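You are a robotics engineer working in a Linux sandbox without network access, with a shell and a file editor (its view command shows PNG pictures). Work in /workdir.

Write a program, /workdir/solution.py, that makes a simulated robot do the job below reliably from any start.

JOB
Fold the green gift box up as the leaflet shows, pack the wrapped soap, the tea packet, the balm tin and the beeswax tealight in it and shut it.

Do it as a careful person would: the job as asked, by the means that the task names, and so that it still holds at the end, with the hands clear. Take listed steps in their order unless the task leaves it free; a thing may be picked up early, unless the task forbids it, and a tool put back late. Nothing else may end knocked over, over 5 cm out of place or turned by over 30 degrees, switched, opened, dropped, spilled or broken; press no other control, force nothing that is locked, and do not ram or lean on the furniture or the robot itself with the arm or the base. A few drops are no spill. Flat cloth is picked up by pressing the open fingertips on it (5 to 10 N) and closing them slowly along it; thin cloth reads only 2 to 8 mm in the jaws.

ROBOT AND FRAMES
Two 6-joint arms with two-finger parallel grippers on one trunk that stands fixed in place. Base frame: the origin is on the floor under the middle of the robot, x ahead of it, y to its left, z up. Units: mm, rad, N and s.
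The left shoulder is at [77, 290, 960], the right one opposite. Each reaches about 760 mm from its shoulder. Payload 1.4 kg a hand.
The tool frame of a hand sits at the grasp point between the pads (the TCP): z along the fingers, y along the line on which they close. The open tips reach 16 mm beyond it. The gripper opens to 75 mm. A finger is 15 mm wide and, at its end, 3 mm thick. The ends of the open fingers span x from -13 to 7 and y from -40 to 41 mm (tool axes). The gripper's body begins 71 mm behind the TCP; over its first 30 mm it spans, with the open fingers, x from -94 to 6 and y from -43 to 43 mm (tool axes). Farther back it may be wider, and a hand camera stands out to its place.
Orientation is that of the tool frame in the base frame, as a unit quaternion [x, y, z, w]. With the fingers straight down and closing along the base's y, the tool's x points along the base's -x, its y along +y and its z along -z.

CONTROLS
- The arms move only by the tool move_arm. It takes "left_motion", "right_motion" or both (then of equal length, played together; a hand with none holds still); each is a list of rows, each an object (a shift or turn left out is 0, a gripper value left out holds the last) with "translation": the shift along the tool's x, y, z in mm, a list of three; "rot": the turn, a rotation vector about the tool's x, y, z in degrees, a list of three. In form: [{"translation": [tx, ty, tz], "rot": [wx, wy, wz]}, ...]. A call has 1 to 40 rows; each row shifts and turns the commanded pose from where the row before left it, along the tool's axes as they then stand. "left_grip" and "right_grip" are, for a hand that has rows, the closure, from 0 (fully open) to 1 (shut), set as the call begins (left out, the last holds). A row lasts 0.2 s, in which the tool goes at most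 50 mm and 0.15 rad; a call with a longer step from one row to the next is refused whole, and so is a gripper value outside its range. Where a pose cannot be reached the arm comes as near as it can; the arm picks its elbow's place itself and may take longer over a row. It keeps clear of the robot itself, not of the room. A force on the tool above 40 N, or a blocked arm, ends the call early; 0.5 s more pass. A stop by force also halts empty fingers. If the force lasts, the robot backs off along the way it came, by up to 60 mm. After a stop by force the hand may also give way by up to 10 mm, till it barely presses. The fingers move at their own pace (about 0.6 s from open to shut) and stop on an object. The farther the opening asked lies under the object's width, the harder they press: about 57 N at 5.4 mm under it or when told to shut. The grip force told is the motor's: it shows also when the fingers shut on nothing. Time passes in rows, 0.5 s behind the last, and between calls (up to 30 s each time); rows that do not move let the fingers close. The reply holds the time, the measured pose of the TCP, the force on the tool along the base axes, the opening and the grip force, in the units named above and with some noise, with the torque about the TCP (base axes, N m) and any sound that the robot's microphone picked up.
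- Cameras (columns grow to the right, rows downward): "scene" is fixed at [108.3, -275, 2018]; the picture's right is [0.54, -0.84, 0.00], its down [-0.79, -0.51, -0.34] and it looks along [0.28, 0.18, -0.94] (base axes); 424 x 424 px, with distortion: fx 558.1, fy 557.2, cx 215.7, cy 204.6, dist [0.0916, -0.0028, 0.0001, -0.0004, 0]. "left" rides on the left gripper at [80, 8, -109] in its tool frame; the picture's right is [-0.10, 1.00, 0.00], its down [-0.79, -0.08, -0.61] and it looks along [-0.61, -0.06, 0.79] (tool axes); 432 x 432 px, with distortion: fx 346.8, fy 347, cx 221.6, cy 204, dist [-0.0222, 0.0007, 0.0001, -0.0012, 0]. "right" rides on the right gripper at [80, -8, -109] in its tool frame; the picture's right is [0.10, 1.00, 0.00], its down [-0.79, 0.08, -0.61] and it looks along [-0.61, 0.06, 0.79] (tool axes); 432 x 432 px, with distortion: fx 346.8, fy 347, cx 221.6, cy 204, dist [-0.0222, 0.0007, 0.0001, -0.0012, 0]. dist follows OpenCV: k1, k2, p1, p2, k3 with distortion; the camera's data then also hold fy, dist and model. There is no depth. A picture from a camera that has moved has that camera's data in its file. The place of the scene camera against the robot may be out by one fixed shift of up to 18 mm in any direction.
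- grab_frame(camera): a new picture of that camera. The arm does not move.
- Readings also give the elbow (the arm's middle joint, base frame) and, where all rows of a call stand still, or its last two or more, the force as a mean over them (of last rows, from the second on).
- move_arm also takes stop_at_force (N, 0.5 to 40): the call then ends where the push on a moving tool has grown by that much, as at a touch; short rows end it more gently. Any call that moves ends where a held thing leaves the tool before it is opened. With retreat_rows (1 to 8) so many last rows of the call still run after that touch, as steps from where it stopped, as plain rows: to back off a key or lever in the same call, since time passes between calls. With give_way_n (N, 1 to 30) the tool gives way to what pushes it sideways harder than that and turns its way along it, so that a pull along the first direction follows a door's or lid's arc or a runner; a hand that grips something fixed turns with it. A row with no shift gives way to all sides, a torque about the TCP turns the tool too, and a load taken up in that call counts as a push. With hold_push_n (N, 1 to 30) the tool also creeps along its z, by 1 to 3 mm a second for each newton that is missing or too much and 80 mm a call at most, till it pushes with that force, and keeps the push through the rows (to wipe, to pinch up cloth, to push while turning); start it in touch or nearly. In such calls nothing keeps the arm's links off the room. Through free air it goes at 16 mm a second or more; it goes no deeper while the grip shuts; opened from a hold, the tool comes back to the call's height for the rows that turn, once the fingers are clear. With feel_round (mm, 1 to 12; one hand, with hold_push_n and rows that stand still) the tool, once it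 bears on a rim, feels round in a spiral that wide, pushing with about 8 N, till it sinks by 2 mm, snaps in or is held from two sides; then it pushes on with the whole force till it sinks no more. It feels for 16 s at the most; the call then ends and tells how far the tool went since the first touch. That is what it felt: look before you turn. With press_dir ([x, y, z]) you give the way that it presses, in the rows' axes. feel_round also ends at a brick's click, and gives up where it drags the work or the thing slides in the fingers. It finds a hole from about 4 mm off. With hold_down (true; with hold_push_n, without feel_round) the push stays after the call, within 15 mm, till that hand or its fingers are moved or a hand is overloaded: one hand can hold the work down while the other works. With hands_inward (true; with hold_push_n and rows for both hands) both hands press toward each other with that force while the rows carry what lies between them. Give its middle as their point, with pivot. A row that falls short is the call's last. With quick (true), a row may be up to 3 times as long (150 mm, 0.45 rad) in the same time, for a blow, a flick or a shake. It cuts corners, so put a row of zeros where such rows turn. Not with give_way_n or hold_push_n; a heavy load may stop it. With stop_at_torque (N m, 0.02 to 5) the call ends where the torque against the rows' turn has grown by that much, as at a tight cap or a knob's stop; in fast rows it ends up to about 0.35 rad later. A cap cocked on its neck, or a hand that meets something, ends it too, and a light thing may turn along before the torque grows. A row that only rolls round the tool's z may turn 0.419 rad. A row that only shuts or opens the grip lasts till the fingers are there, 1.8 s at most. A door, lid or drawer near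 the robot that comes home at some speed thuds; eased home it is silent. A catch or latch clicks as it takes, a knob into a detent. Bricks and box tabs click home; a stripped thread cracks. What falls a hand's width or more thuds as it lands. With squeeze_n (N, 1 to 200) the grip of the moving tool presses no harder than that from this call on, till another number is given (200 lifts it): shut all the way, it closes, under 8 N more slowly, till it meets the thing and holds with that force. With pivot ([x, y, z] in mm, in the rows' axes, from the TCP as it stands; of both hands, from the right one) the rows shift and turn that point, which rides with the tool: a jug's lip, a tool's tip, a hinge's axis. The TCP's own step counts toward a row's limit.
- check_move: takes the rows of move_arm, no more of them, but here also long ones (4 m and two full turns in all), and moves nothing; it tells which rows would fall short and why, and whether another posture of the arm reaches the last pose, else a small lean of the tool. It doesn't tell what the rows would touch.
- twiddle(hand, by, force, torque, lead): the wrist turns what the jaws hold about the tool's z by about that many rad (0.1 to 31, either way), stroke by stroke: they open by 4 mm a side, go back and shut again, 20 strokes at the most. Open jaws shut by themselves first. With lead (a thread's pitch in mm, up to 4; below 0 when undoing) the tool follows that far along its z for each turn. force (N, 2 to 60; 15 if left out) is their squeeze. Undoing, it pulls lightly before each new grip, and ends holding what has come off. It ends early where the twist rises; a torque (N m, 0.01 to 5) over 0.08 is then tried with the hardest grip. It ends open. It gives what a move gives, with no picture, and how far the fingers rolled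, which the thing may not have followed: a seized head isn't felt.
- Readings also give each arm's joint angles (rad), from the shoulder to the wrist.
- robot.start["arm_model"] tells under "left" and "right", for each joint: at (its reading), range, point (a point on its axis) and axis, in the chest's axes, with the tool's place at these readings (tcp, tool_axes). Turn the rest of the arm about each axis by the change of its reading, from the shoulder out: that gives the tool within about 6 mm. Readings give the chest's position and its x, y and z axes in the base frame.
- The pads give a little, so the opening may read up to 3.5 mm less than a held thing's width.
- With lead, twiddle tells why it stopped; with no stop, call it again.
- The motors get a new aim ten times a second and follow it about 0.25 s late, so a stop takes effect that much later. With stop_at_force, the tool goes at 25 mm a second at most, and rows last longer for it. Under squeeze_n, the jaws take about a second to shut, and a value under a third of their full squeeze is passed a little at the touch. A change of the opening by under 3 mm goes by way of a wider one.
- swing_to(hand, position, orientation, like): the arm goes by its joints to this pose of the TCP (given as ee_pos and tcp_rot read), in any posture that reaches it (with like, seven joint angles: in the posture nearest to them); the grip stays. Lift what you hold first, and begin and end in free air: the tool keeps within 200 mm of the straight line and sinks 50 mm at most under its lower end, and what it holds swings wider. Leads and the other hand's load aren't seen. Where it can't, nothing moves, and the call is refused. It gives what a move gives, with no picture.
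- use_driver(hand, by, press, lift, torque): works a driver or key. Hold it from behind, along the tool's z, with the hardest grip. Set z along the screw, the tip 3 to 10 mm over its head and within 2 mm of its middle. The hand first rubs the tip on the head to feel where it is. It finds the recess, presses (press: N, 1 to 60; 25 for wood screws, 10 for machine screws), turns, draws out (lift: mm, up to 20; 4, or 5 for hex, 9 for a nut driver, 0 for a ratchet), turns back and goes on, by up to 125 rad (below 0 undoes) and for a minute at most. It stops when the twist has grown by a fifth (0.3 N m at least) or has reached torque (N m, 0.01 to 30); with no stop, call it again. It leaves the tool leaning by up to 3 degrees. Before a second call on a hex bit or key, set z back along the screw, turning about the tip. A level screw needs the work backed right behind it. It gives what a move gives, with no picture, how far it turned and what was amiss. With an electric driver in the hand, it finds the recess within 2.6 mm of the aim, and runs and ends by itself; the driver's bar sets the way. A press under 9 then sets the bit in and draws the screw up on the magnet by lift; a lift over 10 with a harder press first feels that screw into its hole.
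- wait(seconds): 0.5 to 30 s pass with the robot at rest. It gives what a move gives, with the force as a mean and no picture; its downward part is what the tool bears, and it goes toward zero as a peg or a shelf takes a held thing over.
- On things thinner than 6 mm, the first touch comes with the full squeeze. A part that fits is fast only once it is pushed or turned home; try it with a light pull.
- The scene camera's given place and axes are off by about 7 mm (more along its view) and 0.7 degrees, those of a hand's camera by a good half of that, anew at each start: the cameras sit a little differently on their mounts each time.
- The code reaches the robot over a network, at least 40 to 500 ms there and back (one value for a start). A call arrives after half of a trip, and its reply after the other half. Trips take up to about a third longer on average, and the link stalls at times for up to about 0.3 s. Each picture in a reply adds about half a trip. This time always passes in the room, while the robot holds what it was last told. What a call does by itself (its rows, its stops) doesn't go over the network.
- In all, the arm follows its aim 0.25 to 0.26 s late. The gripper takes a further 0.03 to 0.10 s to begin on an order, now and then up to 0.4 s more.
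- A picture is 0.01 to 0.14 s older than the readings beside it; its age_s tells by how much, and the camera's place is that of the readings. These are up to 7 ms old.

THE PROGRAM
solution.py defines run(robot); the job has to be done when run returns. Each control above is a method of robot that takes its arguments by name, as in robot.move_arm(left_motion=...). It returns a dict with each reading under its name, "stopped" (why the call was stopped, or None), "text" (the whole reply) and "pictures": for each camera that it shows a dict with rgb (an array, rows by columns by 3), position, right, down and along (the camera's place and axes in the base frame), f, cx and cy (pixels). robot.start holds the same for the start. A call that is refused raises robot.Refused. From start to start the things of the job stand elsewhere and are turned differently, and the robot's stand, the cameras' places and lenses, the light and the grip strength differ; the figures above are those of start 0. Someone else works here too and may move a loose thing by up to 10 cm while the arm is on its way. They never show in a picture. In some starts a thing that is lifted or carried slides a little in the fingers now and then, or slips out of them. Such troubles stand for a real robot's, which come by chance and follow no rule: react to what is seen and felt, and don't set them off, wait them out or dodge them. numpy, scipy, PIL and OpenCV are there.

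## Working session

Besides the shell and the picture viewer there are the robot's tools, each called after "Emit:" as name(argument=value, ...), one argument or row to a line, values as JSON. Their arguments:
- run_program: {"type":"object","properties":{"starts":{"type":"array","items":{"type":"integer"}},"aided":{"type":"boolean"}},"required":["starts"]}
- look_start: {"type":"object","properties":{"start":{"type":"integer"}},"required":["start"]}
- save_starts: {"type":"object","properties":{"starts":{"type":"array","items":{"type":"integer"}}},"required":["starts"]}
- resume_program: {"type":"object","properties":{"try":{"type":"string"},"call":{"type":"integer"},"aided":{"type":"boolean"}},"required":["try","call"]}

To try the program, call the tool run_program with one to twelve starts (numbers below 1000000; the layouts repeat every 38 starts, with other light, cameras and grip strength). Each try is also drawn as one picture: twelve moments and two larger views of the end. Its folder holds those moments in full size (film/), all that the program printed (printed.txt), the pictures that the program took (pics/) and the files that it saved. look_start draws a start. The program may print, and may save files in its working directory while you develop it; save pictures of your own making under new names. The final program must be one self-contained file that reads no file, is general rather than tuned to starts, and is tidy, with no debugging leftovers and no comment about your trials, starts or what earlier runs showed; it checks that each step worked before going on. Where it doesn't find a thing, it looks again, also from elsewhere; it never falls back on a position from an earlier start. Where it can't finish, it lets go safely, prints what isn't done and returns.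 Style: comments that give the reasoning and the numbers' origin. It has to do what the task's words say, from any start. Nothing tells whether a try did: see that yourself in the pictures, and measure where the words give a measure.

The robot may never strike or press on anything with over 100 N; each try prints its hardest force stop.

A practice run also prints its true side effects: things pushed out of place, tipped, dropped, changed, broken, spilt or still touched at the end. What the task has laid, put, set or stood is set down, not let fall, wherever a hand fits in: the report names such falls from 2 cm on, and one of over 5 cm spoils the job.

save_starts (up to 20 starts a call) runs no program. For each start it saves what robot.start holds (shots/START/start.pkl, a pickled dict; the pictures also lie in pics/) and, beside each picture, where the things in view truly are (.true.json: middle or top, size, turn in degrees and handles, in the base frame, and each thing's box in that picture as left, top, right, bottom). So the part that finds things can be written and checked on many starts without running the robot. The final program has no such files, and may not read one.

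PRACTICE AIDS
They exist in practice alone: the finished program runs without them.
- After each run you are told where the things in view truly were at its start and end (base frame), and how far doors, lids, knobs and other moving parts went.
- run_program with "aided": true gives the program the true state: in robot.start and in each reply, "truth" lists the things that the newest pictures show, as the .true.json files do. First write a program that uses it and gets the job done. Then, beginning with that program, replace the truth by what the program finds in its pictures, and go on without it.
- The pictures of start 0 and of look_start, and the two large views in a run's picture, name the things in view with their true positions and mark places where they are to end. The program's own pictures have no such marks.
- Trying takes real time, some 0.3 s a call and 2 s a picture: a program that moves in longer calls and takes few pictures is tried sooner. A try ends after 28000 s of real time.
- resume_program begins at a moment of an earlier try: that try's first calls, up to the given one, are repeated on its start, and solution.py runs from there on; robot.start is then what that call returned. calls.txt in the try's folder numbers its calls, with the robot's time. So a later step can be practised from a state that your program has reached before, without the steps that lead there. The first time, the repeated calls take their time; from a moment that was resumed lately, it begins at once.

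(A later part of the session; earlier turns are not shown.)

```bash
cd /workdir; ls; wc -l src/*; cat mk2.sh; cat src/z_debug.py; cat src/z_a.py; cat src/z_x.py
```

```text
__pycache__
dev
keep
mk.sh
mk2.sh
mont.py
pics
res.py
res2.py
runs
shots
solution.py
src
start0
txt.py
    91 src/a_head.py
   286 src/b_arm.py
   148 src/c_box.py
   334 src/d_see.py
   295 src/e_room.py
   260 src/f_rig.py
   204 src/g_look.py
   173 src/h_plan.py
   508 src/i_fold.py
   170 src/j_shift.py
   185 src/k_carry.py
   161 src/l_job.py
     2 src/z_a.py
   167 src/z_debug.py
    40 src/z_x.py
  3024 total
#!/bin/bash
# usage: mk2.sh [final]   builds solution.py from src
cd /workdir; cat src/[a-y]_*.py > /tmp/all.py
if [ "$1" = final ]; then grep -v '#DBG' /tmp/all.py > solution.py; else cat /tmp/all.py src/z_*.py > solution.py; fi
python3 -m py_compile solution.py

# ---- debugging only
CHEAT = False
plain_print = print


def print(*a):
    plain_print(*a)
    if not str(a[0])[0].isdigit():
        LOG['lines'].append(' '.join(str(x) for x in (LOG['n'], 'say') + a))


TRUE = {'left side': 'side-', 'right side': 'side+', 'left front ear': 'front ear-', 'right front ear': 'front ear+', 'left back ear': 'back ear-', 'right back ear': 'back ear+',
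        'front wall': 'front', 'wall top': 'top', 'inner wall': 'inner', 'back wall': 'back', 'lid': 'lid', 'lid flap': 'flap', 'left lid wing': 'wing-', 'right lid wing': 'wing+',
        'green gift box': 'box', 'wrapped soap': 'soap', 'beeswax tealight': 'tealight'}
LOG = dict(n=0, move=0, snaps=[], states={}, fits=[], truth={}, t0=time.process_time(), lines=[], moves=[])


def dbg(*a):
    line = ' '.join(str(x) for x in (LOG['n'],) + a).replace('np.float64', '')
    LOG['tail'] = line
    LOG['lines'].append(line)
    if line.split(' ')[1] in ('end', 'note'):
        print(line)


def truth_angles(names=None):
    T = LOG['truth']
    return ' '.join('%s %.0f' % (n, T[n]['now']) for n in (names or CREASES) if n in T and (names or abs(T[n]['now']) > 2))


def dbg_at(rig, text, *names):
    dbg('  ' + text, '|', truth_angles(names))


def dbg_gift(rig, name, text, p):
    t = LOG['truth'].get(name)
    dbg('  %s %s' % (name, text), p, '|', t and (t['centre'], t['yaw'], t['tilt']))


def dbg_found(name, gift, count):
    t = LOG['truth'].get(name)
    dbg('  gift', name, count, find_gift.score, gift and gift.p, gift and round(gift.yaw), '|', t and (t['centre'], t['yaw']))
    if not gift and t and count == 1 and CHEAT:
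        return Gift(name, [*t['centre'][:2], TABLE + CARD * (t['centre'][2] > 740.5)], t['yaw'])
    return gift


def dbg_traced(gift, seen):
    t = LOG['truth'].get(gift.name)
    dbg('  traced', gift.name, '%.2f' % trace_gift.score, gift.p, round(gift.yaw), seen and seen.p - gift.p, seen and round(seen.yaw), '|', t and (t['centre'], t['yaw']))


def dbg_box(rig, box, spread, share):
    T = LOG['truth']
    LOG['fits'].append(dict(n=LOG['n'], guess=box_state(rig.box), expected=dict(rig.expected), fit=box_state(box), share=share, truth=dict(T)))
    err = ''
    if 'box' in T:
        err = 'off %s %.0f ' % ((box.p - T['box']['centre'])[:2].round(), wrap(box.yaw - T['box']['yaw']))
        err += ' '.join('%s=%.0f' % (n, T[n]['now']) for n in CREASES if n in T and abs(T[n]['now'] - box.angles[n]) > 3)
    shown = [n for n in CREASES if n in rig.expected or abs(box.angles[n] - rig.box.angles[n]) > 4]
    dbg('box %.2f' % share, box.p[:2].round(), '%.0f' % box.yaw, ' '.join('%s %.0f' % (n, box.angles[n]) for n in shown), '|', err)


def dbg_state(rig):
    return dict(n=LOG['move'], errors={h: a.errors.copy() for h, a in rig.arms.items()}, cams={h: {k: v for k, v in vars(c).items() if k != 'arm'} for h, c in rig.cameras.items()},
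                room=(rig.room.near, rig.room.right, rig.room.heights.astype(np.int16)), box=rig.box and box_state(rig.box), gifts={n: (g.p, g.yaw) for n, g in rig.gifts.items()}, tried=dict(rig.tried))


def dbg_save(rig):
    LOG['states'][LOG['move']] = dbg_state(rig)
    dbg('  state', LOG['move'], 'cpu %.0f' % (time.process_time() - LOG['t0']))
    dbg_dump()


def dbg_dump():
    pickle.dump(LOG, open('log.pkl', 'wb'))
    open('lines.txt', 'w').write('\n'.join(LOG['lines']) + '\n')


def dbg_restore(robot, S):
    rig = Rig.__new__(Rig)
    rig.robot, rig.reply, rig.arms, rig.cameras = robot, robot.start, {h: Arm(h, robot.start) for h in HANDS}, {}
    for h in HANDS:
        rig.arms[h].errors = S['errors'][h]
        rig.cameras[h] = Camera.__new__(Camera)
        vars(rig.cameras[h]).update(S['cams'][h], arm=rig.arms[h])
    rig.room = Room()
    rig.room.near, rig.room.right = S['room'][:2]
    rig.room.set_heights(S['room'][2].astype(float))
    rig.box, rig.gifts, rig.tried, rig.expected = box_from(S['box']), {n: Gift(n, *g) for n, g in S['gifts'].items()}, Counter(S['tried']), {}
    return rig


class Spy:
    def __init__(self, robot):
        self.robot, self.start, self.Refused = robot, robot.start, robot.Refused

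    def __getattr__(self, name):
        def call(**k):
            r = getattr(self.robot, name)(**k)
            LOG['n'] += 1
            if name != 'grab_frame':
                LOG['move'] = LOG['n']
                LOG['moves'].append((LOG['n'], {k: v for k, v in r.items() if k not in ('pictures', 'truth', 'text')}))
            LOG['truth'].update({TRUE.get(n, n): t for t in r.get('truth', []) for n in [t['name'].replace('green gift box ', '')]})
            for x in r['text'].split('\n'):
                if 'heard' in x or 'out of reach' in x:
                    dbg('  ' + x[:150])
            if r.get('stopped'):
                dbg('stopped', r['stopped'][:120])
            return r
        return call


plain_snap, plain_run = Rig.snap, run


def spy_snap(rig, hand):
    view = plain_snap(rig, hand)
    LOG['snaps'].append(dict(n=LOG['n'], hand=hand, opening=view.opening, play=view.play, in_the_way=view.in_the_way, truth=dict(LOG['truth'])))
    return view


Rig.snap = spy_snap


def run(robot):
    robot = Spy(robot)
    try:
        if RESUME:
            import base64, zlib
            S = pickle.loads(zlib.decompress(base64.b64decode(RESUME)))
            LOG['n'] = LOG['move'] = S['n']
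            rig = dbg_restore(robot, S)
            rig.recover_commands(HANDS)
            try:
                do_job(rig)
                print('done')
            except GiveUp as e:
                print('Not done', e)
                rig.let_go()
            rig.travel(HOME)
        else:
            plain_run(robot)
    except StopHere:
        pass
    finally:
        dbg('end', truth_angles(), 'cpu %.0f' % (time.process_time() - LOG['t0']))
        dbg_dump()


class StopHere(Exception):
    pass


plain_advance = advance


def advance(rig):
    LOG['steps'] = LOG.get('steps', 0) + 1
    LOG['same'] = LOG.get('same', 0) + 1 if LOG.get('tried') == dict(rig.tried) else 0
    LOG['tried'] = dict(rig.tried)
    if LOG['steps'] > MAX_STEPS or LOG['same'] > 1:
        dbg_save(rig)
        raise StopHere
    return plain_advance(rig)

RESUME, MAX_STEPS = None, 99

def plain_run(robot):
    rig = Rig(robot)
    get_bearings(rig)
    dbg_save(rig)
    step = Overfold(rig.box, 'top', 155)
    plan = make_room(rig, step)
    way = plan.way
    self = step
    length, lift = 55.3, 4.0
    hand, hold = self.take_up(rig, plan, self.pose(way, self.before + [0, 50]), 0)
    out = []

    def radial(angle):
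        return self.out * cos(angle) + EZ * sin(angle)
    for tilt in (-3, -10, -20):
        way = way[:3] + (tilt,)

        def tip():
            offset = hand.where(self.pose(way, ZERO).point) - self.crease
            return np.array([offset @ self.out, offset[2]])
        for down, first, squeeze in ((4, 6.5, 6.5), (4, 8.5, 6.5), (2.5, 6.5, 6.5), (4, 10, 8), (2.5, 8, 5)):
          try:
            hand.glide(self.pose(way, [length + 12, 6]))
            hand.settle(self.pose(way, [length + 12, 3]), 2.5)
            approach = ((8, .15), (5, .4), (2, .6), (1, .8), (1, 1), (1, 1), (1, 1))
            hand.play([self.pose(way, [length + 10, z]) for z in (1, -1, -3)]
                      + [self.pose(way, [length + gap, -1.5], -EZ * down - radial(0) * force * first) for gap, force in approach])
            t0 = tip()
            felt = np.array([np.clip(t0[0] - length - 1, -3, 3), 0])
            hand.play([self.pose(way, self.tip(angle, 1.5) + felt, radial(angle + 90) * lift * angle / 50
                                 - radial(angle) * np.interp(angle, (0, 12), (first, squeeze))) for angle in (0, 3, 6, 10, 14, 18, 22, 22)])
            t1 = tip()
            dbg('note', way, down, first, squeeze, (t0 - [length + 1, 0]).round(1), t1.round(), truth_angles(['front', 'top', 'inner']))
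            hand.play([self.pose(way, self.tip(22, 1.5) + felt, - radial(22) * squeeze * f) for f in (0.6, 0.3, 0)] + [self.pose(way, [length + d, 20]) for d in (6, 14)])
          except Trouble as t:
            print('Trouble', t)
            hold.press()
    hold.release()
    rig.travel(HOME)
```

```bash
cd /workdir; cat src/i_fold.py
```

```text
# ---------------------------------------------------------------- folding

# A crease that has been bent to an angle springs back to 0.62 of what lay beyond 13 degrees.
# So each panel is folded well past the upright, and then stands by itself.
def rest_angle(bent_to):
    return 0.62 * (bent_to - 13)


# For each kind of panel: its length from the crease, the moment at which that
# crease yields (N mm), and where along the crease a hand may work.
FOLDS = {'side': (49.6, 170, (0, -35, 35)), 'wing': (42, 150, (0, -15, 15)), 'flap': (41.5, 200, (0, -35, 35)),
         'top': (55.3, 220, (0,)), 'front': (50.5, 230, (0,))}
FLIPS = (1, -1)  # the two ways round that the hand can be


def straddle(out, flip, lean, tilt):
    """Fingers down and closing along `out`; lean turns the tool about that line, tilt lifts the outer finger."""
    upright = np.column_stack([cross(EZ, flip * out), flip * out, -EZ])
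    return turn(cross(out, EZ) * tilt * DEG) @ turn(out * lean * DEG) @ upright


def hold_spots(box, name):
    """Where the card can be held down while a panel is worked, as (need, x, y, z).

    The need (N) keeps the box from sliding, at a friction of 0.5, and from lifting behind the finger.
    """
    if name.startswith('wing'):
        spots = [(18, -32 * PANELS[name][2][0], y) for y in (140, 165, 195, 225)]
    elif name.startswith('side'):
        spots = [(18, x, y) for x in (-45, 0, 45) for y in (-50, 0, 50)] + [(23, 0, 95), (23, 0, -95)]
    elif name == 'top':
        spots = [(15, 0, 0), (15, 0, 25), (18, 0, 95), (20, 0, 140)]
    elif name == 'front':
        spots = [(15, x, y) for x in (-35, 0, 35) for y in (-10, 5, 20)]
    elif name == 'inner':
        spots = [(14, 0, 30), (18, 0, 95), (19, 0, 110)]
    elif name == 'back':
        spots = [(1100 / (69 + y), x, y) for x in (-20, 0, 20) for y in (-20, -5, 10)]
    elif is_locked(box):
        return [(10, x, -65, 53) for x in (-50, 0, 50)] + [(10, x, -20, CARD) for x in (-40, 40)]
    else:
        spots = [(10, 0, y) for y in (10, 95, -95, 170, 220)]
    return [(*spot, CARD) for spot in spots if lies_flat(box, spot[2])]


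def lies_flat(box, y):
    """Whether the card's middle strip lies on the table at y."""
    return all(box.angles[name] < 6 for name, beyond in (('front', y < -69), ('back', y > 69), ('lid', y > 118)) if beyond)


def is_locked(box):
    """Only its tabs keep the front wall upright; without them it falls back to about 50 degrees."""
    return 74 < box.angles['front'] < 100


class PanelStep(Step):
    """A step that turns a panel about a crease that lies on the table."""

    def __init__(self, box, name):
        super().__init__(box, name)
        self.length, self.moment, self.spots = FOLDS[name.rstrip('+-')]
        self.crease, self.out, self.along = self.box.crease(name)
        self.start = self.box.bend(name)

    def axes_and_corner(self, flip, lean, tilt):
        return straddle(self.out, flip, lean, tilt), low_corner(straddle(self.out, flip, lean, 0))


class Lever(PanelStep):
    """Lever a flat panel up with one hand: one fingertip pins the card, the other grips the panel's edge and rises."""

    def __init__(self, box, name):
        super().__init__(box, name)
        self.opening, play = (75, 4.5) if self.length > 45 else (70, 6.5)
        self.pin = self.crease * [1, 1, 0] - self.out * (self.opening + 1.5 - self.length * cos(self.start) - play)
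        self.result = {name: 53 if name == 'flap' else 17}
        self.footing = [self.pin]
        # The hand's tilt in each stroke. Two take a panel far enough for a fingertip to fit under it.
        self.tops = (22, 28, 28, 28) if name == 'flap' else (22, 28)
        ways = list(product(self.spots, FLIPS, (0, 15, -15, 25, -25, 35, -35)))
        keys = [[self.pose(way, 0), self.pose(way, self.tops[-1], opening=62), self.pose(way, 0, 50)] for way in ways]
        self.work = Part(ways, [0.1 * abs(lean) + 0.05 * abs(spot) for spot, _, lean in ways], keys, 70,
                         self.box.cloud([name]), need=24)

    def pose(self, way, tilt, height=0, force=0, opening=None):
        spot, flip, lean = way
        axes, corner = self.axes_and_corner(flip, lean, tilt)
        point = [corner, -flip * ((opening or self.opening) / 2 + 1.5), 16]
        return Pose(self.pin + self.along * spot + EZ * (CARD + height), axes, point, -EZ * force)

    def perform(self, rig, plan):
        way = plan.way
        level = -np.arcsin(CARD / self.opening) / DEG - 0.3  # both tips down: one on the card, one on the table
        hand, _ = self.take_up(rig, plan, self.pose(way, level, 50), self.opening)
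        hand.glide(self.pose(way, level, 8))
        hand.settle(self.pose(way, level, 6))
        state = (level, 24, self.opening)  # tilt, force, opening
        hand.play([self.pose(way, level, height) for height in (4, 2, 0, -2, -3)]
                  + [self.pose(way, level, 0, 24 * share) for share in (0.25, 0.5, 0.75, 1, 1)])

        def rock(tilt, force=24, opening=None, grip=None, pace=3, **options):
            nonlocal state
            goal = (tilt, force, opening or hand.arm.opening)
            steps = blend(state, goal, int(max(3, abs(tilt - state[0]) / pace)))
            hand.play([self.pose(way, tilt, 0, force, opening) for tilt, force, opening in steps], grip, **options)
            state = goal
            dbg_at(rig, 'rock %.0f op %.1f pin %s' % (tilt, hand.arm.opening, hand.where(self.pose(way, 0, opening=hand.arm.opening).point) - self.pose(way, 0).place), self.name)  #DBG

        # Take the weight off the outer finger, or friction keeps it from closing.
        for _ in range(4):
            pin = self.pose(way, level).point + [0, way[1] * 1.5, 0]
            lever = hand.arm.where(ZERO) - hand.arm.where(pin)
            if (hand.arm.torque + cross(lever, hand.arm.force) / 1000) @ rig.box.axes @ self.along < 0.6:
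                break
            level += 0.5
            rock(level)
        for stroke, top in enumerate(self.tops, 1):
            rock(level, opening=hand.arm.opening - 6, grip=0, squeeze_n=13)
            rock(level)
            rock(top)
            slipped = hand.arm.opening < self.length - 6
            state = (top, 24, hand.arm.opening)
            rock(top, opening=self.opening, grip=self.opening, squeeze_n=200)
            if slipped or stroke == len(self.tops):
                break
            rock(level, 20, pace=4)
            crept = hand.where(self.pose(way, level).point) - self.pose(way, level).place
            self.pin = self.pin + 0.7 * crept * [1, 1, 0]
        hand.play([self.pose(way, top, 0, 24 * share) for share in (0.6, 0.3, 0)]
                  + [self.pose(way, top, height) for height in (10, 30, 50, 70)])


class Overfold(PanelStep):
    """Push a panel up and over with the shut fingertips, while the other hand holds the card down."""

    def __init__(self, box, name, end):
        super().__init__(box, name)
        self.end, self.flat = end, self.start < 7
        self.depth = min(11, self.length * sin(self.start) - 1)  # of the fingertips below the panel's edge
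        self.before = self.tip(self.start, self.depth) + [14, 1]
        kin = ['front', 'top', 'inner', 'tab+', 'tab-'] if name in ('top', 'front') else [name]
        self.result = {name: rest_angle(end)}
        if name == 'top':
            self.result = {'front': box.angles['front'], 'top': rest_angle(end), 'inner': 0}
        elif name == 'front':
            self.result['top'] = 72
        elif name.startswith('side'):  # its ears catch on the base as it goes over
            self.result.update({ear + name[-1]: box.angles[ear + name[-1]] or -15 for ear in ('front ear', 'back ear')})
        if self.start < 20:
            self.footing = [self.crease + self.out * (self.length + 20) + self.along * spot for spot in self.spots]
        angles = [self.start, max(self.start, 60), min(100, end), end]
        ways = list(product(self.spots, FLIPS, (0, 15, -15, 30, -30), (-10, -3, 4, 10) if self.flat else (-20, -10, -3, 6)))
        places = [self.before + [0, 50], self.before] + [self.tip(angle, self.depth) for angle in angles[1:]]
        self.work = Part(ways, [0.04 * abs(spot) + 0.1 * abs(lean) + 0.2 * abs(tilt + 5) for spot, _, lean, tilt in ways],
                         [[self.pose(way, place) for place in places] for way in ways], 0, self.box.cloud(kin), shortlist=60)
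        self.help = holding(hold_spots(box, name), np.vstack([self.box.bent({name: angle}).cloud() for angle in angles]))

    def tip(self, angle, depth):
        """Where the fingertips are, out from the crease and above it, with the panel at an angle."""
        if angle <= 90:
            return np.array([self.length * cos(angle) + 1, self.length * sin(angle) - depth])
        return (self.length - 11) * np.array([cos(angle - 2.5), sin(angle - 2.5)])

    def pose(self, way, place, force=ZERO):
        spot, flip, lean, tilt = way
        axes, corner = self.axes_and_corner(flip, lean, tilt)
        return Pose(self.crease + self.along * spot + self.out * place[0] + EZ * place[1], axes, [corner, -2 * flip, 16], force)

    def slant(self, way, spots):
        """How far the line from a hold to the panel's edge runs askew."""
        line = self.crease + self.along * way[0] + self.out * self.length - spots
        return line @ self.along / (line @ self.out)

    def mismatch(self, way, other_ways):
        # The box swivels about a hold that is out of line with the push.
        return 60 * np.maximum(0, np.abs(self.slant(way, np.array([spot for spot, _ in other_ways]))) - 0.12)

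    def perform(self, rig, plan):
        way, start, depth = plan.way, self.start, self.depth
        lift = self.moment / self.length
        outward = self.out + self.along * self.slant(way, np.array(plan.other_way[0]))

        def radial(angle):
            return outward * cos(angle) + EZ * sin(angle)

        hand, hold = self.take_up(rig, plan, self.pose(way, self.before + [0, 50]), 0)
        hand.glide(self.pose(way, self.before + [0, 4]))
        hand.settle(self.pose(way, self.before + [0, 3]), 2.5)
        if self.flat:
            if not any(self.raise_edge(hand, way, radial) for _ in range(3)):
                raise Trouble('the fingers slip off the edge of the ' + self.name)
            start, depth = 13, self.length * sin(13) - 1

        def push(angle):
            force = radial(angle + 90) * lift * min(1, (angle - start) / 20) - radial(angle) * 4.5 * np.clip((85 - angle) / 45, 0, 1)
            return self.pose(way, self.tip(angle, depth), force)

        hand.glide(self.pose(way, self.tip(start, depth)), 5)
        poses = [self.pose(way, self.tip(start, depth), -self.out * force) for force in (1.5, 3, 4.5, 4.5)]
        angle = start
        for goal in sorted({min(goal, self.end) for goal in (65, 100, 130, 180) if goal > start}):
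            hand.play(poses + [push(a) for a in blend(angle, goal, int((goal - angle) / 7) + 1)])
            angle, poses = goal, []
            if angle > 70:
                hand.settle(push(angle), *((1.5, 5) if angle == self.end else (4, 1)))
            dbg_at(rig, 'push %d %s' % (angle, hand.where(push(angle).point) - push(angle).place), self.name)  #DBG
        # Follow the panel back as it springs, so that it does not flick the box about.
        hand.untrim()
        hand.play([self.pose(way, self.tip(angle - back, depth), radial(angle - back + 90) * lift * max(0, 1 - back / 50))
                   for back in range(5, 70, 10)]
                  + [self.pose(way, self.tip(angle - 70, depth) + [8, height]) for height in (20, 45)])
        hold.release()

    def raise_edge(self, hand, way, radial):
        """Press on a flat panel's edge, and take it up by friction until it stays open enough to get under."""
        length, top = self.length, 55 if self.name == 'top' else 40
        lift = self.moment / length
        squeeze = max(6.5, lift / 0.7 + 1)  # the pads hold on card at a friction of about 0.8

        def tip():
            offset = hand.where(self.pose(way, ZERO).point) - self.crease
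            return np.array([offset @ self.out, offset[2]])

        # Pressed harder than 4.6 N while it lies flat, the long inner wall would buckle the wrong way.
        first = 3.5 if self.name == 'top' else squeeze
        approach = ((10, 0), (7, 1), (4, 2), (1, 2), (1, 3), (1, first), (1, first))
        hand.play([self.pose(way, [length + 10, z]) for z in (1, -1, -3)]
                  + [self.pose(way, [length + gap, -1.5], -EZ * 4 - radial(0) * force) for gap, force in approach])
        felt = np.array([tip()[0] - length - 1, 0])  # where the edge truly is
        hand.play([self.pose(way, self.tip(angle, 1.5) + felt, radial(angle + 90) * lift * min(1, angle / (top - 28))
                             - radial(angle) * np.interp(angle, (8, 20), (first, squeeze)))
                   for angle in [*range(0, top + 1, 4), top]])
        on_arc = abs(np.linalg.norm(tip() - felt) - length) < 6
        dbg_at(hand.rig, 'edge %.1f lifted %s %s' % (felt[0], tip() - felt, on_arc), 'front', 'top', 'inner', self.name)  #DBG
        edge = self.tip(top, 1.5)
        away = self.pose(way, edge + [22, 0])
        hand.play([self.pose(way, edge + felt, radial(top + 90) * lift * f - radial(top) * squeeze * f * f) for f in (0.6, 0.3, 0)]
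                  + [self.pose(way, edge + [10, 0]), away] + away.line_to(self.pose(way, [length + 12, 3]), 10))
        hand.settle(self.pose(way, [length + 12, 2]), 2)
        return on_arc


class FoldEar(Step):
    """Pinch an ear of a standing side from above, and swing it in about its upright crease."""

    def __init__(self, box, name, end):
        super().__init__(box, name)
        self.side, self.start, self.end = PANELS[name][0], box.angles[name], end
        self.result = {self.side: box.angles[self.side], name: rest_angle(end - 3)}
        angles = np.linspace(self.start, end, 6)
        ways = list(product(FLIPS, (0, 12, 24, 36, -12, -24), (-45, -10, 10, 25)))
        keys = [[self.pose(way, self.start, 50), *(self.pose(way, angle) for angle in angles), self.pose(way, 85, 50)] for way in ways]
        # Jaws that come down askew of the ear are apt to land on it.
        costs = [0.1 * abs(lean) + np.interp(ahead - self.start, (0, 35, 70), (0, 3, 18)) for _, lean, ahead in ways]
        self.work = Part(ways, costs, keys, 20, self.box.cloud([name]))
        self.help = holding(hold_spots(box, name), np.vstack([self.box.bent({name: angle}).cloud() for angle in angles]))

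    def pose(self, way, angle, back=0):
        """lean is within the ear's plane; to spare the wrist's range, the hand may begin turned ahead of the ear."""
        flip, lean, ahead = way
        up, out = EX * PANELS[self.side][2][0], EY * PANELS[self.name][2][1]
        axes, origin = self.box.bent({self.side: 88, self.name: angle}).frame(self.name)
        fingers, across = -(up * cos(lean) + out * sin(lean)), flip * (out * cos(lean) - up * sin(lean))
        tool = spin(up[0] * out[1] * max(ahead - angle, 0)) @ axes @ np.column_stack([across, cross(fingers, across), fingers])
        pinch = up * 116 + out * (111 if flip > 0 else 102) + EZ * CARD / 2
        return Pose(origin + axes @ pinch - tool[:, 2] * back, tool)

    def perform(self, rig, plan):
        way, angle = plan.way, self.start
        hand, hold = self.take_up(rig, plan, self.pose(way, angle, 50), 45 + 0.4 * max(way[2] - angle, 0))
        hand.settle(self.pose(way, angle, 35), 3)
        hand.glide(self.pose(way, angle), 10)
        hand.settle(self.pose(way, angle), 2)
        if not 1 < hand.pinch(self.pose(way, angle), 40) < 6:
            raise Trouble('the %s is not in the fingers' % self.name)
        for goal in (45, 90, self.end):
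            if goal > angle + 10:
                hand.play([self.pose(way, a) for a in blend(angle, goal, int((goal - angle) / 6) + 1)])
                angle = goal
                hand.settle(self.pose(way, angle), 3, 2 if angle == self.end else 1)
        dbg_at(rig, 'swung', self.name, self.side)  #DBG
        hand.untrim()
        hand.play([self.pose(way, a) for a in np.arange(angle - 6, 87, -6)])
        hand.play([self.pose(way, 88, back) for back in (0, 0, 0, 10, 25, 45, 60)], 22, squeeze_n=200)
        hold.release()


class RollIn(PanelStep):
    """Stand the front wall up, roll the inner wall down over the ears, and squeeze its tabs into the slots.

    One open hand does it all: its outer finger backs the front wall, its inner one works the inner wall.
    """

    LOCKED = {'side+': 90, 'side-': 90, 'front ear+': 90, 'front ear-': 90, 'front': 89, 'top': 88, 'inner': 92}

    def __init__(self, box):
        super().__init__(box, 'front')
        self.result = self.LOCKED
        self.before = self.tip(self.start) + [24, 0]
        ways = list(product(FLIPS, (0, 15, -15, 25, -25)))
        places = [self.before + [0, 70], self.before, self.tip(self.start), self.tip(60), self.tip(90)]
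        keys = [[self.pose(way, place) for place in places] + [self.pose(way, [2, 12], 0)] for way in ways]
        self.work = Part(ways, [0.1 * abs(lean) for _, lean in ways], keys, 50, self.box.cloud(family('front')))
        self.help = holding(hold_spots(box, 'inner'), self.box.cloud())

    def tip(self, angle):
        """The outer fingertip against the front wall, a little under its top."""
        height = np.interp(angle, [min(self.start, 80), 90], [self.length * sin(min(self.start, 60)) - 8, 38])
        return np.array([(height * cos(angle) + 1.5) / sin(angle), height])

    def pose(self, way, place, tilt=33, opening=JAWS, force=ZERO):
        axes, corner = self.axes_and_corner(*way, -tilt)
        return Pose(self.crease + self.out * place[0] + EZ * place[1], axes, [corner, way[0] * opening / 2, 16], force)

    def perform(self, rig, plan):
        way, out = plan.way, self.out

        def push(angle):
            share = (angle - self.start) / max(90 - self.start, 1)
            return self.pose(way, self.tip(angle), force=(-out - EZ * (angle - self.start) / 100) * 6.5 * share)

        def inner_tip():
            return hand.where([0, -way[0] * hand.arm.opening / 2, 16])[2] - self.crease[2]

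        hand, hold = self.take_up(rig, plan, self.pose(way, self.before + [0, 70]), JAWS)
        hand.glide(self.pose(way, self.before))
        hand.settle(self.pose(way, self.before), 2.5)
        hand.glide(self.pose(way, self.tip(self.start)), 5)
        hand.play([push(angle) for angle in blend(self.start, 90, 8)])
        hand.settle(push(90), 2)
        dbg_at(rig, 'upright', 'front', 'top', 'inner', 'front ear+', 'front ear-', 'side+', 'side-')  #DBG
        # With the jaws at 36 mm the inner finger lies on the inner wall, with leverage to spare.
        width, height = 36, self.tip(90)[1]
        hand.play([self.pose(way, [1, height], 33, JAWS + (width - JAWS) * f, -out * 6.5 - EZ * 2) for f in (0.2, 0.55, 0.9, 1, 1)], width)
        if hand.arm.opening > width + 4:
            raise Trouble('the inner wall has caught between the fingers')
        hand.untrim()
        force, tilt, last = 3, 33, inner_tip()
        for _ in range(14):
            force, tilt = min(force + 2.5, 20), max(0, tilt - 8)
            aim = np.clip(last - 12 - width * sin(tilt), 12, height)
            hand.play([self.pose(way, [1, aim], tilt, width, -out * 3 - EZ * force)] * 3)
            force -= 2.5 * (inner_tip() < last - 4)  # no harder while it gives
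            last = inner_tip()
            dbg_at(rig, 'down %.0f N tip %.0f' % (force, last), 'front', 'top', 'inner', 'front ear+', 'front ear-')  #DBG
            if last < 17:
                break
        else:
            raise Trouble('the inner wall does not go down')
        # The two walls together are 9 mm thick.
        hand.play([self.pose(way, [1.5, 12], 0, width + (9 - width) * f) for f in (0.15, 0.4, 0.65, 0.9, 1, 1, 1)], 0, squeeze_n=25)
        hand.play([self.pose(way, [1.5, 12], 0, 9)] * 4, 0, squeeze_n=200)
        dbg_at(rig, 'squeezed %.1f' % hand.arm.opening, 'front', 'top', 'inner')  #DBG
        hand.play([self.pose(way, [1.5 + 8 * f, 12], 0, 9 + 16 * f) for f in (0.5, 1, 1)], 25)
        dbg_at(rig, 'opened', 'front', 'top', 'inner')  #DBG
        hand.play([self.pose(way, [9.5, z], 0, 25) for z in (25, 45, 70, 90)])
        hold.release()


LEANS = list(product(FLIPS, (0, 15, -15, 30, -30)))


def outside(box, name, y, **angles):
    """The middle of a panel's outer face at y of the blank, with these creases bent."""
    return box.bent(angles).on(name, [0, y, -1])


class StandBack(Step):
    """Lift the lid by its flap, go under it with the shut fingers, and push the back wall upright."""

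    def __init__(self, box):
        super().__init__(box, 'back')
        self.back, self.lid = box.angles['back'], box.angles['lid']
        self.flat = self.back + self.lid < 14
        self.result = {'back': 42, 'lid': 5}
        keys = [[self.under(way, 0, 90), self.under(way, 0), self.under(way, 0.5), self.under(way, 1)]
                + [self.at_flap(way, 0, 40), self.at_flap(way, 1)] * self.flat for way in LEANS]
        self.work = Part(LEANS, [0.1 * abs(lean) for _, lean in LEANS], keys, 0, self.box.cloud(family('back')))
        self.help = holding(hold_spots(box, 'back'), np.vstack([self.box.bent(self.raised(f)).cloud() for f in (0, 0.5, 1)]))

    def raised(self, f):
        back, lid = (10, 8) if self.flat else (self.back, self.lid)
        return {'back': back + (93 - back) * f, 'lid': lid + (20 - lid) * min(1, 2 * f)}

    def under(self, way, f, away=0, force=ZERO):
        place = outside(self.box, 'lid', 165 - 25 * min(1, 2 * f), **self.raised(f)) + (EY + 0.1 * EZ) * away
        return Pose(place, straddle(EY, *way, 10 * f - 62), force=force)

    def at_flap(self, way, f, away=0, force=ZERO):
        place = outside(self.box, 'flap', 256, back=self.back + (32 - self.back) * f, lid=self.lid + (20 - self.lid) * f)
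        return Pose(place + EY * away, straddle(EY, *way, -55), force=force)

    def perform(self, rig, plan):
        way = plan.way
        first = self.at_flap(way, 0, 45) if self.flat else self.under(way, 0, 160)
        hand, hold = self.take_up(rig, plan, first.moved(EZ * 50), 0)
        hand.glide(first)
        if self.flat:
            def lifting(f):
                along, up = EY * cos(52 * f) + EZ * sin(52 * f), EZ * cos(52 * f) - EY * sin(52 * f)
                return self.at_flap(way, f, 0, up * 1.5 * min(1, 4 * f) - along * 3.5)

            # Once lifted, the lid stays some 25 mm off the table at its end.
            hand.settle(self.at_flap(way, 0, 40), 2.5)
            hand.glide(self.at_flap(way, 0), 8)
            hand.play([lifting(f) for f in [*np.linspace(0, 1, 14), 1, 1]])
            dbg_at(rig, 'lifted', 'back', 'lid', 'flap')  #DBG
            hand.play([lifting(f) for f in (0.85, 0.7, 0.55, 0.45)] + [self.at_flap(way, 0.4, away) for away in (10, 25, 45)])
            hand.glide(self.under(way, 0, 125))
            dbg_at(rig, 'behind', 'back', 'lid', 'flap')  #DBG

        def push(f):
            return self.under(way, f, 0, (EZ * (1 - f) - EY * (0.3 + f)) * 3)

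        hand.glide(self.under(way, 0, 70))
        hand.play([self.under(way, 0.25 * f, (70 + 30 * f) * (1 - f)) for f in np.linspace(0, 1, 9)]
                  + [push(f) for f in blend(0.25, 1, 14)])
        hand.settle(push(1), 3, 2)
        dbg_at(rig, 'up', 'back', 'lid', 'flap')  #DBG
        hand.untrim()
        hand.play([self.under(way, f) for f in (0.85, 0.7, 0.55, 0.45)] + [self.under(way, 0.4, away) for away in (20, 45, 70, 100)])
        hold.release()


class Shut(Step):
    """One open hand brings the lid over from behind; the other braces the box and tucks the flap in."""

    meetings = ((0, 3, 0), (1, 4, 0))

    def __init__(self, box):
        super().__init__(box, 'lid')
        self.back, self.lid, self.flap = (box.angles[name] for name in ('back', 'lid', 'flap'))
        self.result = {'back': 90, 'lid': 92, 'flap': 86}
        costs, cloud = [0.2 * abs(lean) for _, lean in LEANS], ZERO[None]
        self.work = Part(LEANS, costs, [[self.behind(way, self.back, self.lid, 85, 48, away=away) for away in (50, 0)]
                                        + [self.behind(way, 90, 15, 85, 48)] + [self.astride(way, lid) for lid in (63, 76, 90)]
                                        for way in LEANS], JAWS, cloud)
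        self.help = Part(LEANS, costs, [[self.tuck(way, *key) for key in ((-55, 58, 4), (-53, 40, 12), (-71, 45, 35), (-105, 80, 0))]
                                        for way in LEANS], 0, cloud)

    def behind(self, way, back, lid, reach, tilt, forward=0, down=0, brace=0, away=0):
        """The upper fingertip on the lid, reach mm from its crease; the lower one may push the back wall with brace."""
        place = outside(self.box, 'lid', 118 + reach, back=back, lid=lid) + (EY + 0.3 * EZ) * away
        return Pose(place, straddle(EY, *way, -tilt), [0, -way[0] * 38.5, 16], -EY * forward - EZ * down,
                    (np.array([0, way[0] * 37.5, 16]), -EY * brace))

    def astride(self, way, lid, down=3.5, brace=0):
        """The upper fingertip on the lid, and the lower one behind the upright back wall, 39 mm up."""
        def span(reach):
            return outside(self.box, 'lid', 118 + reach, back=90, lid=lid) - [0, 71, 39]

        reach = brentq(lambda r: np.linalg.norm(span(r)) - 76, 40, 90)
        return self.behind(way, 90, lid, reach, np.arctan2(span(reach)[2], -span(reach)[1]) / DEG, 0, down, brace)

    def tuck(self, way, y, z, tilt, push=0, down=0):
        return Pose([0, y, z], straddle(EY, *way, tilt), [0, way[0] * 3, 16], EY * push - EZ * down)

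    def flap_edge(self, flap):
        """y and z for fingertips that reach 12 mm below the flap's edge, with the lid at 63 degrees."""
        return outside(self.box, 'flap', 287.5, back=90, lid=63, flap=flap)[1:] - [0, 12]

    def perform(self, rig, plan):
        way, front = plan.way, plan.other_way
        start = self.behind(way, self.back, self.lid, 85, 48, away=50)
        goals = {plan.hand: start.moved(EZ * 20), OTHER[plan.hand]: self.tuck(front, -100, 80, 35)}
        rig.travel({name: goal.within(rig.box) for name, goal in goals.items()}, {plan.hand: JAWS, OTHER[plan.hand]: 0})
        confirm_box(rig, OTHER[plan.hand])
        closer, tucker = (Hand(rig, name, rig.box) for name in goals)

        def both(steps):
            play_together(dict(zip((closer, tucker), zip(*steps))))
            dbg_at(rig, 'upper %s tuck %s' % (closer.where([0, -way[0] * 38.5, 16])[1:], tucker.where([0, front[0] * 3, 16])[1:]), 'back', 'lid', 'flap')  #DBG

        def folding(flap):
            force, f = min(6, 2 + (flap - self.flap) / 7), (flap - self.flap) / (108 - self.flap)
            return self.astride(way, 63, 3, force), self.tuck(front, *self.flap_edge(flap), 4 * f, force)

        tucker.glide(self.tuck(front, -76, 45, 35))
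        tucker.settle(self.tuck(front, -72, 45, 35), 2)
        closer.glide(self.behind(way, self.back, self.lid, 85, 48))
        # The back wall comes up against the ears, and then the lid folds over; the front is braced meanwhile.
        both([(self.behind(way, back, lid, 85, 48, 1.5 * f, 1.5 * f), self.tuck(front, -71, 45, 35, f))
              for back, lid, f in blend((self.back, self.lid, 0), (90, 15, 1), 10)])
        both([(self.behind(way, 90, lid, reach, tilt, 2, down), self.tuck(front, -71, 45, 35, 2))
              for lid, reach, tilt, down in blend((15, 85, 48, 2), (42, 72, 42, 3.5), 7)])
        tucker.untrim()
        both([(self.behind(way, 90, 42, 72, 42, forward, 3.5), self.tuck(front, y, z, tilt))
              for forward, y, z, tilt in blend((1, -71, 45, 35), (0, -115, 70, 25), 4)])
        both([(self.astride(way, lid), self.tuck(front, -115, z, tilt)) for lid, z, tilt in blend((45, 70, 25), (63, 80, 0), 6)])
        # With the lid at 63 degrees, the flap's edge clears the front wall as it is folded under.
        y, z = self.flap_edge(self.flap)
        settle_together({closer: self.astride(way, 63), tucker: self.tuck(front, y - 12, z, 0)}, 2, 3)
        both([(self.astride(way, 63, 3.5, force), self.tuck(front, y - gap, z, 0, force)) for gap, force in ((8, 0), (4, 0), (0, 1), (0, 2))])
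        both([folding(flap) for flap in blend(self.flap, (self.flap + 108) / 2, 5)])
        both([folding(flap) for flap in blend((self.flap + 108) / 2, 108, 5)])
        settle_together(dict(zip((closer, tucker), folding(108))), 2, 3)
        # The fingers guide the flap down behind the front wall, and slip out as the lid comes home.
        both([(self.astride(way, lid, down, 5), self.tuck(front, y, z, tilt, 5, 1))
              for lid, down, y, z, tilt in blend((63, 3, *self.flap_edge(108), 4), (75, 7, -52, 36, 12), 7)])
        both([(self.astride(way, lid, down, force), self.tuck(front, y, z, 12, force))
              for lid, down, force, y, z in blend((75, 9, 5, -52, 36), (82, 13, 2, -57, 50), 5)])
        both([(self.astride(way, lid, 13, force), self.tuck(front, y, z, 12))
              for lid, force, y, z in blend((82, 2, -57, 50), (86, 0, -100, 90), 5)])
        closer.untrim()
        closer.play([self.astride(way, 90, down) for down in (12, 13, 13, 13)])
        closer.play([self.astride(way, 90, down) for down in (10, 5, 0)]
                    + [self.astride(way, 90).moved((EZ + EY / 3) * z) for z in (5, 12, 25, 45, 70, 100)])
```

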